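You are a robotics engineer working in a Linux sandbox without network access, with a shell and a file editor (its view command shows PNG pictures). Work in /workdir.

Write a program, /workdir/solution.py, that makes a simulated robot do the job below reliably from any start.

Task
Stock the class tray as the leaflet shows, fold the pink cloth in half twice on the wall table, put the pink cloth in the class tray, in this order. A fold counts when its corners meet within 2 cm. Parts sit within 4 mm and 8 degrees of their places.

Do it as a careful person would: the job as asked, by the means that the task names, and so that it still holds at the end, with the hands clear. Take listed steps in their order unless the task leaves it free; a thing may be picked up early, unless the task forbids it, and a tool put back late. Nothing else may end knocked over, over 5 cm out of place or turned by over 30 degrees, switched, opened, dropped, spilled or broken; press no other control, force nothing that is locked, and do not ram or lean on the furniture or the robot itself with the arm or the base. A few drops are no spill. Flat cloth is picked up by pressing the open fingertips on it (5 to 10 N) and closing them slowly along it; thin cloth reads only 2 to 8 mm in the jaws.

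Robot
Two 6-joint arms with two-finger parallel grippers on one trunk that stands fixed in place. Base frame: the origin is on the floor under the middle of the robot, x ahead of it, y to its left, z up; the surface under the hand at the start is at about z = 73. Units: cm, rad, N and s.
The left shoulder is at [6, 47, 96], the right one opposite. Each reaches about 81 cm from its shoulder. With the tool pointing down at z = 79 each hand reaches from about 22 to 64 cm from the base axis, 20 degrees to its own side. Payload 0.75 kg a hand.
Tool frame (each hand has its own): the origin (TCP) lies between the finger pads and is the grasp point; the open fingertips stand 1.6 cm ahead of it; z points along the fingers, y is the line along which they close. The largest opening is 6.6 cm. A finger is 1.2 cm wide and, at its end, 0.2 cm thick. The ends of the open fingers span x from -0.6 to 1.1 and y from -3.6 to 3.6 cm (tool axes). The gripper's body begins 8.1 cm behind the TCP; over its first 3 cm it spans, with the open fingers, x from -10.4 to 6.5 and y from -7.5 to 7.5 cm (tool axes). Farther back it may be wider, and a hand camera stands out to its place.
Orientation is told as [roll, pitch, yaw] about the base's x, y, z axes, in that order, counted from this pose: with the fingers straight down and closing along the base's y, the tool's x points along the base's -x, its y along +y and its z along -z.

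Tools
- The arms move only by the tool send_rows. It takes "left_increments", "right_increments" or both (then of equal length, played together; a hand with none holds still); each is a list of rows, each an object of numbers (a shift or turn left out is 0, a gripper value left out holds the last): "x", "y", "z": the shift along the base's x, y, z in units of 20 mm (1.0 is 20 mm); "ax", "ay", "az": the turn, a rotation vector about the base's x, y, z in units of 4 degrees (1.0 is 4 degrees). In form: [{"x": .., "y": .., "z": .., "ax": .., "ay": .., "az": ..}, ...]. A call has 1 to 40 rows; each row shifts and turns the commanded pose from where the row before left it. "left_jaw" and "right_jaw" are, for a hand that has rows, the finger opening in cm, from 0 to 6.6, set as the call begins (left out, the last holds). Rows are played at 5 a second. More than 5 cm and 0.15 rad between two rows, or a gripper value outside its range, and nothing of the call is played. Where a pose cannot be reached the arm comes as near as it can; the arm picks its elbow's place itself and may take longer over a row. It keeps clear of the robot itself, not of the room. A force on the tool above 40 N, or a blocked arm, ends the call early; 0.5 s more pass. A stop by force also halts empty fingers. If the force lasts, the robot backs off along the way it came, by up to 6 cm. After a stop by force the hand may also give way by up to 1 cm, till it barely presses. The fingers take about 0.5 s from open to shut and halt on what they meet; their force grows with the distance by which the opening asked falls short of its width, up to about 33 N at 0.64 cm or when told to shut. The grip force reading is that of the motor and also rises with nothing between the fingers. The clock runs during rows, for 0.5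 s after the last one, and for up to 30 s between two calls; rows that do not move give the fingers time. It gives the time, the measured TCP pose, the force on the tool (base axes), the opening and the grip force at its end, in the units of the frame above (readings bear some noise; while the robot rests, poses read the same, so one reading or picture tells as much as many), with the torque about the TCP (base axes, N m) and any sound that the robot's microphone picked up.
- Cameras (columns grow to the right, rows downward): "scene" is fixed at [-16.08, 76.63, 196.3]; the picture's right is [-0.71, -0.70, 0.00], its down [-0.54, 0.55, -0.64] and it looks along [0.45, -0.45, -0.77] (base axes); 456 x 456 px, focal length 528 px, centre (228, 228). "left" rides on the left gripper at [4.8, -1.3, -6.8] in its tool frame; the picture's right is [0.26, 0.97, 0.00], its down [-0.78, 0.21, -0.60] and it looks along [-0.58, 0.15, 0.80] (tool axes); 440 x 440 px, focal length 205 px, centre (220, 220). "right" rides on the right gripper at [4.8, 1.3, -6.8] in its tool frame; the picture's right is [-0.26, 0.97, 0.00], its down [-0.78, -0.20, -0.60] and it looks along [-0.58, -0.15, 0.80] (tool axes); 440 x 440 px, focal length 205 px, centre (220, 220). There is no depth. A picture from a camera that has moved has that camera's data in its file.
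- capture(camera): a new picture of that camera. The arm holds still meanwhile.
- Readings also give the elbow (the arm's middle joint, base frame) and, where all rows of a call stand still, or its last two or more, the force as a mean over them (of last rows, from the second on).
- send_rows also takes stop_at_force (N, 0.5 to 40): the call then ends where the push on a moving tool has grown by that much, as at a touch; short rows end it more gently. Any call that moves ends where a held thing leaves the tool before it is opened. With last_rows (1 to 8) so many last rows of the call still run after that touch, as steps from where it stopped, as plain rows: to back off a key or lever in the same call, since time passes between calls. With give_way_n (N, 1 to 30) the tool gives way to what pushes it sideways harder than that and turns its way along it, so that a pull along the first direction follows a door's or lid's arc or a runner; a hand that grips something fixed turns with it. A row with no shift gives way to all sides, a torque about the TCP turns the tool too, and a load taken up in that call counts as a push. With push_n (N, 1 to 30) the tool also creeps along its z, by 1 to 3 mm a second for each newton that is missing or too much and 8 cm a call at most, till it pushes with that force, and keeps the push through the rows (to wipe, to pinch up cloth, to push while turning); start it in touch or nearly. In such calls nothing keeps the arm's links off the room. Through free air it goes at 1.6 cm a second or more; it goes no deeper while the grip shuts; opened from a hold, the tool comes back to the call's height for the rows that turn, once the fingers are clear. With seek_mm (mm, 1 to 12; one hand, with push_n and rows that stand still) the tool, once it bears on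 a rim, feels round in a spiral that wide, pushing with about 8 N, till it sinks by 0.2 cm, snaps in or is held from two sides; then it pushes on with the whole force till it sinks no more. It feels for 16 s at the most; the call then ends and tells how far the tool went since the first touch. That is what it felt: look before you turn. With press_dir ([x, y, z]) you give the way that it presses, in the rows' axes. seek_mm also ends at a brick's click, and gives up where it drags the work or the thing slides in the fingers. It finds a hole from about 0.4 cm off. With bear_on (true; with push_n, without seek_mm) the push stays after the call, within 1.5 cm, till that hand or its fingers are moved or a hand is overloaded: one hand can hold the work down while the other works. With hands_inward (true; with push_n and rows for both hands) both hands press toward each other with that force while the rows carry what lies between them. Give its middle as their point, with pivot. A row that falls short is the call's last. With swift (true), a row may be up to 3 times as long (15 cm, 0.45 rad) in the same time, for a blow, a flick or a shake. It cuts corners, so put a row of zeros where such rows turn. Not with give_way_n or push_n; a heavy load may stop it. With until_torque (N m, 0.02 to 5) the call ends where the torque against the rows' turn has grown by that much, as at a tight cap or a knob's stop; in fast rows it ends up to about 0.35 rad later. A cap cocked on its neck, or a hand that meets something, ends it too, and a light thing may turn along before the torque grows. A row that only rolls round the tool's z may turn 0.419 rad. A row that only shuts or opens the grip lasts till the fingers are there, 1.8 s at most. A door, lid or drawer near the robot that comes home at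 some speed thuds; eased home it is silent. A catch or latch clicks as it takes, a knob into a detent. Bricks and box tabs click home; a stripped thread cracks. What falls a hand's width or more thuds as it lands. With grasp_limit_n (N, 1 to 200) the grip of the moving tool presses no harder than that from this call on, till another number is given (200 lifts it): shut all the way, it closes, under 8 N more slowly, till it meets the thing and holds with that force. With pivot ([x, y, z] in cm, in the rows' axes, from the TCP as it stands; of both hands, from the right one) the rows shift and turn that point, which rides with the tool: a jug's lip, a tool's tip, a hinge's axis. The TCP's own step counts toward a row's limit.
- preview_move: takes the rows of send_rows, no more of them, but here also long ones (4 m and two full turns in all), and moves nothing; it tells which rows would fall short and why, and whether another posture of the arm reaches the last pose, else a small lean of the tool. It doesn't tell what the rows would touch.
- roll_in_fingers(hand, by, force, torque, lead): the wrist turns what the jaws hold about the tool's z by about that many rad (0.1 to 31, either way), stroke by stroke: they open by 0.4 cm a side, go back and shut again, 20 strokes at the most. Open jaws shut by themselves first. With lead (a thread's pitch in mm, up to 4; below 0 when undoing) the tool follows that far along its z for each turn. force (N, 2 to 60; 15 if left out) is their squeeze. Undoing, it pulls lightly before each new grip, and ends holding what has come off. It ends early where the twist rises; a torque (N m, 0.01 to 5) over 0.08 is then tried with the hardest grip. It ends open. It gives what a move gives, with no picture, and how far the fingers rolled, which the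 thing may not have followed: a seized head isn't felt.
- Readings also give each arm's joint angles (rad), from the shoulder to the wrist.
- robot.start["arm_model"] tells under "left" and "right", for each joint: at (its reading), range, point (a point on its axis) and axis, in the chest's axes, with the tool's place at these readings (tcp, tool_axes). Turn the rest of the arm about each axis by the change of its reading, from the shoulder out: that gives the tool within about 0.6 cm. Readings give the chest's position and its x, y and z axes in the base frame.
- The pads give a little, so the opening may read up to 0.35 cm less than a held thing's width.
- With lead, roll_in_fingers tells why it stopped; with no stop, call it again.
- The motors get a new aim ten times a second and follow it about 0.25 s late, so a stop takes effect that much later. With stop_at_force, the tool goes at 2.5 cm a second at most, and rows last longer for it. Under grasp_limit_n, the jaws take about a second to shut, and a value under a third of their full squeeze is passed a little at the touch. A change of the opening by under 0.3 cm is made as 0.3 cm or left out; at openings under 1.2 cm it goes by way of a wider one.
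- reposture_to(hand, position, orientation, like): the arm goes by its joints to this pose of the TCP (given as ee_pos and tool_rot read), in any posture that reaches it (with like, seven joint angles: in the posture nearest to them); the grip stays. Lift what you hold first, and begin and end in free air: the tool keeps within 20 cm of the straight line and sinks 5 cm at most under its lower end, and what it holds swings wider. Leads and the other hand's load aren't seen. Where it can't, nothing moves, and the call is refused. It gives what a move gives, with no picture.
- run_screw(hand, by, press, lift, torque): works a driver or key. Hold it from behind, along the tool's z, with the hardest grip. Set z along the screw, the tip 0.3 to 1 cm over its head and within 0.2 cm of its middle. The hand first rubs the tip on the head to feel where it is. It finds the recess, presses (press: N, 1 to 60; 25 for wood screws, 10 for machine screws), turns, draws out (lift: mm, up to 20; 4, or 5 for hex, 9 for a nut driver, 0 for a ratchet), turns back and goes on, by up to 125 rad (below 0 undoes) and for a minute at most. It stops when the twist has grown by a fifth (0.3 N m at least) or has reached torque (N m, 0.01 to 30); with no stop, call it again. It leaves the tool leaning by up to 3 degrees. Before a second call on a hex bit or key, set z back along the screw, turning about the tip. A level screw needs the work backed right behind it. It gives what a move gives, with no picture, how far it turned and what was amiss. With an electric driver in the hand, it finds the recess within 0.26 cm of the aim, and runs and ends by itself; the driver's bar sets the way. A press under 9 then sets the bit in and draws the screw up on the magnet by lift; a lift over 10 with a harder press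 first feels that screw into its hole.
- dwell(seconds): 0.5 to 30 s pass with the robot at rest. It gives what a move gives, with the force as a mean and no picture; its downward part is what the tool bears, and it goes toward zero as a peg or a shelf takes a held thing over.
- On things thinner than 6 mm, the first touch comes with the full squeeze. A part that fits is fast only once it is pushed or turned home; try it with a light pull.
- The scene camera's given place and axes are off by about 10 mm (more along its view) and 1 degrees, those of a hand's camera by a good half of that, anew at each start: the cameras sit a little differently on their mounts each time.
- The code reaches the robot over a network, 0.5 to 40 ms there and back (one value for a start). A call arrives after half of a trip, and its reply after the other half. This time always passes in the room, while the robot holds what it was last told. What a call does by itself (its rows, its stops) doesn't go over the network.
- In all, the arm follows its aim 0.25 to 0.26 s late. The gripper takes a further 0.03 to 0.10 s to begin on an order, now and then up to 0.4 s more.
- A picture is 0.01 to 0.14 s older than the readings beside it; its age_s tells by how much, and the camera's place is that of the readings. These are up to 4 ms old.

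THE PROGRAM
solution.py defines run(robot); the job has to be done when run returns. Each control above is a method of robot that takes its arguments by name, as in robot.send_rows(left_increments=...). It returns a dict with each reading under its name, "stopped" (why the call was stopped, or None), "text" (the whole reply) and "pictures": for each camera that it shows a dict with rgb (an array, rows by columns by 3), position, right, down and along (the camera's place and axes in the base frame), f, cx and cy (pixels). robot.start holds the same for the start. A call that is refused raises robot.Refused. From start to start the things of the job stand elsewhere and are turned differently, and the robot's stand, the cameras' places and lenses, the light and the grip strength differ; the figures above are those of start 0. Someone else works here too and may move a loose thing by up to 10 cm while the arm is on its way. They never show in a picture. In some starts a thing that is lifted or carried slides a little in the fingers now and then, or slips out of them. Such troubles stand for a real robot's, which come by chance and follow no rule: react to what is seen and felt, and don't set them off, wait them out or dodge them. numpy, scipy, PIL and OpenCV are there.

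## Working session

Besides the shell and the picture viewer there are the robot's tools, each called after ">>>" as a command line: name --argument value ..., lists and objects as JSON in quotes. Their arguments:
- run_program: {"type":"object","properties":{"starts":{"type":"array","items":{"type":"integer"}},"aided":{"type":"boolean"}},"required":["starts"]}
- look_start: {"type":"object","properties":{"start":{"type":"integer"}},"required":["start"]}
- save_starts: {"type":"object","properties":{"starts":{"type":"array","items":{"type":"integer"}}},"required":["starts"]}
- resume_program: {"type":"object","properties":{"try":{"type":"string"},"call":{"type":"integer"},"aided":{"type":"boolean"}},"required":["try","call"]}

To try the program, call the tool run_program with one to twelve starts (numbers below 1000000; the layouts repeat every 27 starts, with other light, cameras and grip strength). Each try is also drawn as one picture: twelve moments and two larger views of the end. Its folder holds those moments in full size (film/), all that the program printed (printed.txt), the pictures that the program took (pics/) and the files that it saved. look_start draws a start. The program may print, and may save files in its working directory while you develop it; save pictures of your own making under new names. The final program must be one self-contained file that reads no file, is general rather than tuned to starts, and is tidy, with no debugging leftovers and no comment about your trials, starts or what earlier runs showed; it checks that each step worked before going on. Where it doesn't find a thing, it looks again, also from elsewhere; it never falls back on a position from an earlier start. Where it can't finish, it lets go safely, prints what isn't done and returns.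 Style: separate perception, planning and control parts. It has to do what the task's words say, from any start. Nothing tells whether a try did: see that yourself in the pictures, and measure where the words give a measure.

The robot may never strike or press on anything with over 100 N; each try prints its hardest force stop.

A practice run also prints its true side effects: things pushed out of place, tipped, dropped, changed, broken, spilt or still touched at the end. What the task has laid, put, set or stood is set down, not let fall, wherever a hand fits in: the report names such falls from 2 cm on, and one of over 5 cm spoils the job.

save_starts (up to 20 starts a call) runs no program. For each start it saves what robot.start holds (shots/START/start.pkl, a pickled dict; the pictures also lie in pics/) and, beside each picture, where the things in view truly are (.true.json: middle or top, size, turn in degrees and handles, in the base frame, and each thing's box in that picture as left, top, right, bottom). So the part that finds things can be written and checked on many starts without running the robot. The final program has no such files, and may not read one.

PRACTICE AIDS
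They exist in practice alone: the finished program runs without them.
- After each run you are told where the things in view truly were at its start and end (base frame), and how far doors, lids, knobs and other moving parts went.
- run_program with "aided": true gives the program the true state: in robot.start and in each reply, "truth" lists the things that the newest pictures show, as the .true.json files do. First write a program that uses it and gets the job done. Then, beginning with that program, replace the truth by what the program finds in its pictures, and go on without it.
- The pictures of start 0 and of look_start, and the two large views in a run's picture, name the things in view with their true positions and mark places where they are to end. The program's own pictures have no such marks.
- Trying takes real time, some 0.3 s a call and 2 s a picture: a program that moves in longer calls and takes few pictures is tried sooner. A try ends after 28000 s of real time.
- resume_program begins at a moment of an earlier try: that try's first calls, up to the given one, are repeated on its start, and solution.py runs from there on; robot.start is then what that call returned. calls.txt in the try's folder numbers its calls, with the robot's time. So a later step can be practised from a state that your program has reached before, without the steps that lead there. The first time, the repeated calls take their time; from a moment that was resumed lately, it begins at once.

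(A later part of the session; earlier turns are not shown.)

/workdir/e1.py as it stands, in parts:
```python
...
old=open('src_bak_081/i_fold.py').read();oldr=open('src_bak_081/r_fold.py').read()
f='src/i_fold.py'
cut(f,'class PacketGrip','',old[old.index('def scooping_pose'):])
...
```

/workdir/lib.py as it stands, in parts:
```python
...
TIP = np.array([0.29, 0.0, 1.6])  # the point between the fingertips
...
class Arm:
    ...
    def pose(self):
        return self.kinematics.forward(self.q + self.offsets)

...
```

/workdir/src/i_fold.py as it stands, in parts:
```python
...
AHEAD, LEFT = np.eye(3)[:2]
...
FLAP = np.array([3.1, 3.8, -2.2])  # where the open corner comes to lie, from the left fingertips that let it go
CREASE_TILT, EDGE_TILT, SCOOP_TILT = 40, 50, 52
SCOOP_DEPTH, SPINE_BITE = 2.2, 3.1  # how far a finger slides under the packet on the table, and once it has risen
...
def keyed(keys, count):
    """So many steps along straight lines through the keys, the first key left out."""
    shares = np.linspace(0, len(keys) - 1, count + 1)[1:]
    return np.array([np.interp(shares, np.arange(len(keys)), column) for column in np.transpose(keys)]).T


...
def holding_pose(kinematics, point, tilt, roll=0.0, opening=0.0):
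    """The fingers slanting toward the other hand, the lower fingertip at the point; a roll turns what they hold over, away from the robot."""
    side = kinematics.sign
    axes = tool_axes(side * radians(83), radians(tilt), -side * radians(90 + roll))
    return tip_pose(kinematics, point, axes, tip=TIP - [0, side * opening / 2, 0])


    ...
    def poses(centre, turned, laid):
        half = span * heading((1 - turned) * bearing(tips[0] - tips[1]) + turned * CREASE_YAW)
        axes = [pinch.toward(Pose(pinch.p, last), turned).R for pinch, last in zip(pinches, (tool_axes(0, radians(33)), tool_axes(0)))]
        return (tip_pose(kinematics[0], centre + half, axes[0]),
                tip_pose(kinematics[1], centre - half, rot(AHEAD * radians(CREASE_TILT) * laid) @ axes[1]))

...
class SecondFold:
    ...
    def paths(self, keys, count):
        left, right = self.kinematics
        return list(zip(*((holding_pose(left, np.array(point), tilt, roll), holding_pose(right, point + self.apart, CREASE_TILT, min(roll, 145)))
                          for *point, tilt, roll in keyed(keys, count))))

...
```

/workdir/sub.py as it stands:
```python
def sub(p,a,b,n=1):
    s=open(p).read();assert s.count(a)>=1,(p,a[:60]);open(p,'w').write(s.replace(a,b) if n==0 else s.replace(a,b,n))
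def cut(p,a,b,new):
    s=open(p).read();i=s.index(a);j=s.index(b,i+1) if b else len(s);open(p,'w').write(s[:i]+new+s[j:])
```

```bash
cd /workdir && cat src/r_fold.py src/w_run.py exp/s3.py
```

```text
# ======================================================================================
# The job: the cloth
# ======================================================================================

STRETCH = 0.9
STRIP_LOOKS = [(17, 22, 92, 0, 5, 0), (6, 22, 90, 0, 0, 0)]


class Folder:
    """Shifts the cloth, folds it twice and lays it in the tray."""

    def __init__(self, station):
        self.station, self.room = station, station.room
        self.left, self.right = self.arms = station.arms
        self.kinematics = [arm.kinematics for arm in self.arms]
        self.size = cloth_size(self.room.cloth)
        self.hang = (self.size[0] - PINCH_OPENING) / 2 + 0.3

    def touch_down(self, poses, opening, force):
        """Bring both hands down on the cloth until they press on it and hold it taut between them."""
        for arm, pose in zip(self.arms, poses):
            self.station.travel(arm, pose.shifted(-7 * arm.kinematics.sign * LEFT), jaw=opening)
        glide(self.arms, [pose.shifted(3 * UP) for pose in poses], 2.5)
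        glide(self.arms, [pose.shifted(1.0 * UP) for pose in poses], 0.7)
        for arm, pose in 2 * list(zip(self.arms, poses)):
            miss = (pose(TIP) - arm.pose(TIP)) * [1, 1, 0]
            if norm(miss) > 0.2:
                arm.nudge(TIP, arm.pose(TIP) + miss)
        glide(self.arms, [pose.shifted(0.4 * UP) for pose in poses], 0.2)
        glide(self.arms, [pose.shifted(-0.2 * UP) for pose in poses], 0.2)
        press({arm: [{"y": -arm.kinematics.sign * STRETCH / 4 / ROW_SHIFT}] * 4 + [{}] for arm in self.arms}, force)

    def lift_off(self, height):
        glide(self.arms, [arm.pose.shifted(height * UP) for arm in self.arms], 1.0)

    def slide(self, near_edge):
        poses, shifts = zip(*plan_slide(self.kinematics, self.room, near_edge))
        self.touch_down(poses, 0.0, 4)
        say('  pressed', [(a.pose.p - p.p, a.force[2].item()) for a, p in zip(self.arms, poses)], shifts)  #D
        press({arm: [dict(zip("xyz", (shift / ROW_SHIFT / 8).tolist()))] * 8 + [{}] for arm, shift in zip(self.arms, shifts)}, 4)
        say('  slid', [(a.pose.p - p.p, a.force[2].item()) for a, p in zip(self.arms, poses)])  #D
        self.lift_off(4)
        self.station.look_for_cloth()

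    def clear_front_strip(self):
        """Slide the open cloth back until a spool has room in front of it."""
        for _ in range(3):
            say('strip', *bare_spot(self.room), tcloth())  #D
            if bare_spot(self.room)[1] > 5.8:
                return
            self.slide(self.room.low[0] + 6.8)

    def draw_near(self):
        """Slide the open cloth forward, off the leaflet's foot; that also smooths it."""
        self.station.look_for_cloth()
        for _ in range(2):
            if self.room.cloth[[0, 3], 0].mean() > self.room.low[0] + 2.5:
                self.slide(self.room.low[0] + 0.7)

    def aim_pinches(self):
        """Each hand looks from above its own end of the cloth, so that its camera's errors are its own."""
        corners = self.room.cloth.copy()
        for arm, pose, own_end in zip(self.arms, plan_pinches(self.kinematics, corners), ([2, 3], [0, 1])):
            self.station.travel(arm, pose.shifted(15 * UP), jaw=6.6)
            seen = find_cloth([arm.look()])
            dbgcloth('aim', seen - corners)  #D
            if abs(seen - corners)[own_end].max() < 1.5:
                corners[own_end] = seen[own_end]
        return plan_pinches(self.kinematics, corners)

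    @staticmethod
    def shut(arm):
        """Grip cloth; a bunch that keeps the fingers apart gets a chance to settle."""
        arm.jaws(0.0, 3)
        for _ in range(2):
            if arm.width > 0.55:
                say('  JAM', arm.width)  #D
                arm.jaws(1.8, 3)
                arm.jaws(0.0, 5)

    def pinch(self):
        """Pinch up both ends of the line that halves the cloth; gives the hands' poses there."""
        for _ in range(4):
            self.draw_near()
            poses = self.aim_pinches()
            c0 = own()  #D
            self.touch_down(poses, PINCH_OPENING, 10)
            level_fingertips(self.arms, 10)
            press({arm: [{}] * 10 for arm in self.arms}, 10, jaw=0.0, grasp_limit_n=7.5)
            play({arm: [{}] * 3 for arm in self.arms}, 0.0, grasp_limit_n=200)
            say('  grab', [(a.pose.p - p.p, a.width, round(degrees(acos(-p.R[2, 2])))) for a, p in zip(self.arms, poses)])  #D
            self.right.look(); dbg(None, '', None); say('P pinch', PINCH_OPENING, None if c0 is None else (own() - c0)[[0, 3, 1, 2], 0])  #D
            self.lift_off(3)
            glide(self.arms, [pose.shifted(5 * UP) for pose in poses], 1.0)
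            self.right.look(); c0 = own(); say('P tent', [a.width for a in self.arms], None if c0 is None else np.array([2 * (c0[i, 0].mean() - a.pose(TIP)[0]) for a, i in zip(self.arms, ([0, 3], [1, 2]))]))  #D
            if all(arm.holds_cloth for arm in self.arms):
                return poses
            say('TROUBLE pinch')  #D
            glide(self.arms, [pose.shifted(1.0 * UP) for pose in poses], 1.0)
            play({arm: [{}] * 4 for arm in self.arms}, 6.6)
            self.lift_off(6)
        raise Trouble("the cloth could not be pinched up")

    def lead(self, paths):
        done = move_together(self.arms, paths)
        say('  led', [(a.pose.p - p[-1].p, a.width) for a, p in zip(self.arms, paths)])  #D
        if not done or not all(arm.holds_cloth for arm in self.arms):
            raise Trouble("the cloth slipped out of the fingers")

    @staticmethod
    def withdraw(arm, opening, shift):
        """Open the fingers and draw them out of the cloth."""
        arm.jaws(opening, 3)
        arm.move(arm.pose.shifted(shift), step=1.0)
        arm.move(arm.pose.shifted(8 * UP), step=2.0)

    def look_at_strip(self, places):
        front = self.room.low[0]
        views = []
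        for place in places:
            self.station.go(self.left, look_pose(self.left, front + place[0], *place[1:]), jaw=6.6)
            views.append(self.left.look())
        dbgcloth('strip', find_cloth(views, depth=self.size[1]))  #D
        return find_cloth(views, depth=self.size[1])

    def first_fold(self):
        """Halve the cloth and draw its near end over the table's edge; the right hand keeps its hold. Gives the strip's corners."""
        front = self.room.low[0]
        for paths in plan_first_fold(self.kinematics, self.pinch(), self.hang, front):
            self.lead(paths)
            shot('f1', self.left, (self.left.pose(TIP) + self.right.pose(TIP)) / 2)  #D
        self.withdraw(self.left, 2.5, -3 * self.left.pose.R[:, 2])
        corners = self.look_at_strip(STRIP_LOOKS)
        for _ in range(3):
            missing = OVERHANG - self.overhang(corners)
            say('  missing', missing)  #D
            if not missing > 0.4:
                break
            self.right.move(self.right.pose.shifted(-min(missing - 0.2, 2.0) * AHEAD), step=0.5)
            corners = self.look_at_strip(STRIP_LOOKS[::-1])
        return corners

    def overhang(self, strip):
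        """How far the open corner sticks out over the table's edge, judged from both ends of the strip."""
        return self.room.low[0] - np.nanmean([strip[3, 0], strip[2, 0] - self.size[1]])

    def take_open_corner(self, corners):
        """Reach under the open corner where it sticks out over the table's edge, and grip both layers."""
        arm = self.left
        edge, inward = np.array([self.room.low[0], corners[3, 1] - 0.6, TABLE_Z]), EDGE_BITE - self.overhang(corners)
        scoops = [plan_edge_scoop(arm.kinematics, edge, inward, roll) for roll in (8, 20, 30, 40)]
        self.station.go(arm, scoops[0][0][0], jaw=6.0)
        down, under = next((scoop for scoop in scoops if arm.can_follow(scoop[0] + scoop[1])), scoops[-1])
        say('  scoop', scoops.index([down, under]))  #D
        arm.move(*down, step=1.2)
        arm.move(*under, step=0.6)
        shot('under', arm, edge, under[-1])  #D
        for opening, rise in ((3.6, 0.5), (1.6, 0.8), (0.0, 1.0)):
            arm.move(holding_pose(arm.kinematics, edge + [inward, -2.7, rise], EDGE_TILT, 0, opening), step=1.0, jaw=opening)
        self.shut(arm)
        shot('shut', arm, edge); self.right.look(); dbg(None, '', None)  #D
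        if not arm.holds_cloth:
            raise Trouble("the left hand could not take the cloth's corners")

    def match_corners(self, corner):
        """Bring each held corner over the one that lies below it; gives the left one's place."""
        corners = [corner, corner - self.size[0] / 2 * LEFT]
        for _ in range(3):
            corners = [far_corner(arm.look(), near, -arm.kinematics.sign) for arm, near in zip(self.arms, corners)]
            misses = [near - FLAP - arm.pose(TIP) for arm, near in zip(self.arms, corners)]
            shifts = [np.array([miss[0], misses[0][1], 0]).clip(-1.5, 1.5) for miss in misses]
            dbgcloth('corner', np.array([corners[0], shifts[0], corners[1], shifts[1]]))  #D
            if norm(shifts, axis=1).max() < 0.25:
                break
            glide(self.arms, [arm.pose.shifted(shift) for arm, shift in zip(self.arms, shifts)], 0.4)
        return corners[0]

    def second_fold(self, strip):
        """Gives the middle of the packet."""
        self.take_open_corner(strip)
        tips = [arm.pose(TIP) for arm in self.arms]
        plan = SecondFold(self.kinematics, tips)
        for paths in plan.lift(strip[2, 0]):
            self.lead(paths)
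        corner = far_corner(self.left.look(), np.array([PACKET_END, self.left.pose(TIP)[1] + FLAP[1], CLOTH_Z]), 1)
        dbgcloth('free end', np.array([corner]))  #D
        self.lead(plan.close(self.left.pose(TIP), corner - 0.5 * AHEAD))
        corner = self.match_corners(corner)
        shot('closed', self.left, corner); self.right.look(); dbg(None, '', None)  #D
        self.withdraw(self.right, 2.0, [0, -3.5, 1.5])
        self.station.go(self.right, self.right.pose.shifted(-12 * LEFT))
        self.withdraw(self.left, 1.5, [0, 4.0, 1.5])
        shot('done', self.left, corner)  #D
        return corner - [self.size[1] / 4, self.size[0] / 4, 0]

    def find_packet(self, near):
        """The corners of the twice folded cloth, which should lie near this point."""
        views = []
        for pose in looks_round(self.right.kinematics, self.room, near):
            self.station.travel(self.right, pose, jaw=6.6)
            views.append(self.right.look())
            corners = find_cloth(views)
            dbgcloth('packet', corners)  #D
            if len(views) > 1 and not np.isnan(corners).any():
                return corners
        raise Trouble("the folded cloth is nowhere to be seen")

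    def fold(self):
        """Gives the corners of the packet."""
        corners = self.find_packet(self.second_fold(self.first_fold()))
        say('packet size', cloth_size(corners) - self.size[::-1] / 2)  #D
        if abs(cloth_size(corners) - self.size[::-1] / 2).max() > 2.5:
            raise Trouble("the second fold did not come out even")
        return corners

    def work_upper_finger(self, point, azimuth, tilt, openings):
        """Open or shut the right hand while its lower finger stays where it is."""
        for opening in openings:
            self.right.move(scooping_pose(self.right.kinematics, point, azimuth, tilt, opening), step=1.0, jaw=opening)

    def scoop(self, corners):
        """Slip a finger under the packet's spine and grip it; gives the place and the azimuth of the grip."""
        arm = self.right
        spine, azimuth = plan_scoop(arm.kinematics, corners)
        before, under = (scooping_pose(arm.kinematics, spine + u * heading(azimuth), azimuth, SCOOP_TILT, 6.6) for u in (-1.5, SCOOP_DEPTH))
        say('  clear', degrees(azimuth), clearance(before, 6.6, self.room.fixtures()), arm.kinematics.inverse(before))  #D
        self.station.travel(arm, before, jaw=6.6)
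        arm.move(before.shifted(2.5 * UP), step=2.0)
        arm.move(before, step=1.0)
        say('  low', arm.pose.p - before.p, arm.force)  #D
        arm.move(under, step=0.6)
        say('  under', arm.pose.p - under.p, arm.force); shot('under', arm, spine)  #D
        grip = spine + SPINE_BITE * heading(azimuth)
        for opening, rise in ((6.6, 0.7), (4.5, 1.1), (2.5, 1.45), (1.2, 1.7), (0.0, 1.7)):
            self.work_upper_finger(grip + rise * UP, azimuth, SCOOP_TILT, [opening])
        self.shut(arm)
        shot('spine', arm, spine)  #D
        return grip, azimuth

    def take_packet(self, corners):
        """Gives the place and the azimuth of the grip; a thin reading means only the outer layer, a thick one a bunch."""
        arm = self.right
        for least, most in ((0.19, 0.55), (0.19, 0.55), (0.05, 0.55), (0.05, 1.0)):
            grip, azimuth = self.scoop(corners)
            if least < arm.width < most:
                return grip, azimuth
            say('TROUBLE scoop')  #D
            self.work_upper_finger(grip + 0.8 * UP, azimuth, SCOOP_TILT, [3.0])
            self.withdraw(arm, 3.0, 0.7 * UP - 5.0 * heading(azimuth))
            corners = self.find_packet(corners.mean(0))
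        raise Trouble("the folded cloth could not be picked up")

    def stow(self, corners):
        arm, tray = self.right, self.room.tray
        grip, azimuth = self.take_packet(corners)
        for path in plan_stowing(arm.kinematics, tray, grip, azimuth, cloth_size(corners)[0] - SPINE_BITE):
            if not arm.move(*path, step=1.2) or not arm.holds_cloth:
                raise Trouble("the cloth slipped out of the fingers")
            shot('stow', arm, tray.pose([tray.COMPARTMENT, 0, 0]))  #D
        azimuth = bearing(path[-1].R[:, 2])
        self.work_upper_finger(path[-1](TIP), azimuth, 46, (1.5, 3.0))
        arm.move(arm.pose.shifted(2.5 * UP - 3.5 * heading(azimuth)), step=1.0)
        corners = self.find_packet(tray.pose([tray.COMPARTMENT, 0, 0]))
        say('stowed', tray.pose.local(corners)[:, :2].ravel(), tcloth())  #D
        if not tray.contains(corners):
            raise Trouble("the cloth does not lie wholly in the tray's big compartment")


# ======================================================================================
# The job as a whole
# ======================================================================================

def work(station, to_do):
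    """Do the steps in their order, striking each off the list once it is seen to have worked."""
    station.get_to_know_room()
    stocker, folder = Stocker(station), Folder(station)
    G['room'] = r = station.room; say('room', G['r'].n, r.low, r.tray.fit, len(r.parts), np.degrees(station.left.offsets), np.degrees(station.right.offsets))  #D
    folder.clear_front_strip()
    for part in leaflet_parts():
        if G.get('cloth_only'): break  #D
        stocker.stock(part)
        say('DONE', part, G['r'].n, G['r'].t)  #D
        to_do.pop(0)
    keep(station, folder)  #D
    packet = folder.fold()
    say('DONE fold', G['r'].n); keep(station, folder, packet)  #D
    to_do.pop(0)
    folder.stow(packet)
    say('DONE stow', G['r'].n)  #D
    to_do.pop(0)


def run(robot):
    station = Station(robot)
    to_do = [f"stock the {part}" for part in leaflet_parts()] + ["fold the cloth twice", "put the cloth in the tray"]
    try:
        work(station, to_do)
        print("The tray is stocked and the folded cloth lies in it.")
    except (Trouble, robot.Refused) as trouble:
        print(f"Stopped, because {trouble}. Not done: {', '.join(to_do)}.")
        import traceback; say('FAILED', traceback.format_exc()[-500:])  #D
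    with suppress(robot.Refused):
        station.let_go()
def go(robot):
    no=int(os.getcwd().split('start')[-1])
    G['cloth_only']=270<=no<1000;G['limit']=1100
    real_run(robot)
```

```bash
cd /workdir && cp -r src src_bak_088 && python - <<'E'
from sub import *
sub('src/i_fold.py','''CREASE_TILT, EDGE_TILT, SCOOP_TILT = 40, 50, 52''','''RIGHT_LAG = 0.8  # the crease's end reaches that much farther from the right fingertips
CREASE_TILT, EDGE_TILT, SCOOP_TILT = 40, 50, 52''')
sub('src/i_fold.py','''        return list(zip(*((holding_pose(left, np.array(point), tilt, roll), holding_pose(right, point + self.apart, CREASE_TILT, min(roll, 145)))
                          for *point, tilt, roll in keyed(keys, count))))''','''        poses = []
        for *point, tilt, roll in keyed(keys, count):
            across = point + self.apart - np.interp(roll, [90, 150], [0, RIGHT_LAG]) * AHEAD
            poses.append((holding_pose(left, np.array(point), tilt, roll), holding_pose(right, across, CREASE_TILT, min(roll, 145))))
        return list(zip(*poses))''')
sub('src/r_fold.py','''            misses = [near - FLAP - arm.pose(TIP) for arm, near in zip(self.arms, corners)]''','''            misses = [near - FLAP - lag * AHEAD - arm.pose(TIP) for arm, near, lag in zip(self.arms, corners, (0, RIGHT_LAG))]''')
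sub('src/r_fold.py','((0.19, 0.55), (0.19, 0.55), (0.05, 0.55), (0.05, 1.0))','((0.22, 0.55), (0.22, 0.55), (0.19, 0.55), (0.05, 1.0))')
E
python build.py exp/dbg.py exp/s3.py; cat t55.py; cat exp/dbg.py | head -120
```

```text
import sys,glob,re,numpy as np
np.set_printoptions(precision=2,suppress=True,linewidth=190,sign=' ',floatmode='fixed')
def C(l): return np.array([list(map(float,x.split()[-3:] if i<3 else x.split()[:3])) for i,x in enumerate(l.split('|'))])
V=lambda l,k=0:np.array(l.split('[')[k+1].split(']')[0].split(),float)
for f in sorted(sum([glob.glob(f'runs/{r}_start*/out.txt') for r in sys.argv[1:]],[])):
    no=int(f.split('start')[1].split('/')[0]);L=open(f).read().split('\n');pk=None
    for l in L:
        if ' packet [' in l: pk=l
        if pk is None: continue
        if l.startswith('  clear'):
            c=V(pk).reshape(4,2);sp=(c[0]+c[3])/2;A0=C(pk)[[0,3],0].mean()-sp[0];o=[f[5:8],no,'az',l.split()[1][:2],'yaw %3.0f'%np.degrees(np.arctan2(*(c[1]+c[2]-c[0]-c[3])[::-1])),'len %.1f'%A0]
        if l.startswith('  low'): o+=['low %.2f'%V(l)[2],'F %.0f'%V(l,1)[2]]
        if l.startswith('  under'): o+=['under',V(l),'F %.0f'%V(l,1)[2]]
        if 'JAM' in l: o+=['J']
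        m=re.match(r'P \d+ (under|spine)',l)
        if m and '|' in l:
            o+=['shove %.1f'%(C(l)[[0,3],0].mean()-A0)]
            if m[1]=='spine': print(*o,l.split('tip')[0].split()[-1])
import pickle,os,time
np.set_printoptions(precision=2,suppress=True,linewidth=170)
OUT=open('out.txt','w');G={}
def say(*a): print(*[f'{x:.2f}' if isinstance(x,float) else x for x in a],file=OUT,flush=True)
class Rec:
    def __init__(s,robot): s.r=robot; s.start=robot.start; s.Refused=robot.Refused; s.truth=robot.start.get('truth'); s.n=0; G['r']=s; s.t=0
    def __getattr__(s,name):
        def call(**k):
            if s.n>G.get('limit',900): raise RuntimeError('call limit')
            r=getattr(s.r,name)(**k); s.n+=1
            if name=='capture': s.truth=r.get('truth')
            else:
                s.t=r.get('t',s.t)
                if r.get('stopped'): say('STOP',s.n,r['stopped'][:200])
            return r
        return call
_look=Arm.look
def look(s):
    G['v']=v=_look(s);G['im']=None;return v
Arm.look=look
def canvas():
    if G.get('im') is None: G['im']=cv2.resize(np.clip(G['v'].rgb,0,255).astype(np.uint8)[...,::-1],None,fx=2,fy=2,interpolation=cv2.INTER_CUBIC)
    return G['im']
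def dots(pts,col):
    v=G['v'];u=v.project(pts);im=canvas()
    for p in u[v.sees(u)]: cv2.circle(im,tuple(np.round((p*2+.5)*4).astype(int).tolist()),5,col,-1,cv2.LINE_AA,2)
    cv2.imwrite(f"d{G['r'].n:04d}.jpg",im[::-1,::-1],[cv2.IMWRITE_JPEG_QUALITY,92])
def truth(name): return [t for t in G['r'].truth or [] if name in t['name']]
def dbg(arm,tag,part,*more):
    v=G['v'];G['part']=part
    pickle.dump(dict(rgb=v.rgb.astype(np.float16),cam=(v.camera.p,v.camera.R),tool=(v.tool.p,v.tool.R),free=v.free,f=v.f,part=part and (part.colour,part.centre,part.axis),tag=tag,truth=G['r'].truth),open(f"v{G['r'].n:04d}.pkl",'wb'))
    if part is None: return dots(np.array([[0,0,300.]]),(0,0,0))
    dots(part_outline(part,v.camera.p)[0],(0,255,0))
    t=G['t']=min(truth(part.kind.name),key=lambda t:norm(t['centre']-part.centre),default=None)
    say(' ',G['r'].n,tag,part.centre,f'fit {part.fit:.2f}',*more,*(('t-e',t['centre']-part.centre,t['tilt']) if t else ()))
def dbgtray(arm,tray):
    dots(tray.pose(tray.edges(tray.pose.local(G['v'].camera.p),G['room'].stocked)[0]),(0,0,255))
    T=[t for t in truth('class tray') if 'centre' in t]
    if T and G.get('t'):
        P=Pose([*T[0]['centre'][:2],73],rot_z(radians(T[0]['yaw']+90)))
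        say('    REL',G['part'].kind.name,P.local(G['t']['centre'])-tray.pose.local(G['part'].centre),T[0]['centre'][:2],T[0]['yaw'],f'{tray.fit:.2f}')
def desc(m):
    if m.pose is None: return 'NONE'
    z=m.pose.R[:,2];return f"cost {m.cost:.1f} lean {degrees(acos(-z[2])):.0f} az {degrees(bearing(z)):.0f} open {m.opening:.1f}"
real_run=run
def run(robot):
    robot=Rec(robot);t0=time.time()
    try: go(robot)
    except Exception:
        import traceback;say(traceback.format_exc()[-700:])
    say('end',robot.n,robot.t,time.time()-t0,time.process_time())
def own():
    t=truth('cloth');return np.array(t[0]['own_corners']) if t else None
def fm(c): return ' | '.join(' '.join(f'{v:.1f}' for v in p) for p in c)+f" spread {norm(c[:,None]-c,axis=2).max():.1f}"
def tcloth(): return None if own() is None else fm(own())
def dbgcloth(tag,c):
    ok=~np.isnan(c).any(1);dots(np.vstack([edge_points([G['v']])[0],[[0,0,300.]]]),(255,0,0))
    if ok.sum()>1: dots(np.vstack([np.linspace(a,b,30) for a,b in zip(c[ok],np.roll(c[ok],1,0))]),(0,255,0))
    say(' ',G['r'].n,tag,c[:,:2].ravel(),'T',tcloth())
def shot(tag,arm,O,goal=None):
    arm.look();dbg(None,tag,None);c=own();say('P',G['r'].n,tag,'' if c is None else fm(c-O),arm.width,'tip',arm.pose(TIP)-O,*(('miss',arm.pose.p-goal.p) if goal else ()))

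def keep(st,*more):
    r=st.robot
    st.robot=st.left.robot=st.right.robot=None
    import types,sys
    m=sys.modules.setdefault(Station.__module__,types.ModuleType(Station.__module__));m.__dict__.update({k:v for k,v in globals().items() if isinstance(v,type)})
    pickle.dump((st,more),open(f'state{r.n}.pkl','wb'));say('KEPT',r.n)
    st.robot=st.left.robot=st.right.robot=r
def restore(robot,src,again=False):
    import glob,types,sys
    m=sys.modules.setdefault(Station.__module__,types.ModuleType(Station.__module__));m.__dict__.update({k:v for k,v in globals().items() if isinstance(v,type)})
    no=os.getcwd().split('start')[-1];f=sorted(glob.glob(f'/workdir/runs/{src}_start{no}/state*.pkl'))[-1]
    st,more=pickle.load(open(f,'rb'));st.robot=st.left.robot=st.right.robot=robot;robot.n=int(f.split('state')[-1][:-4]);G['room']=st.room
    if again:
        robot.n=0
        for a in st.arms: a.take(robot.start);a.guess_aim(0.5)
    return st,*more
```

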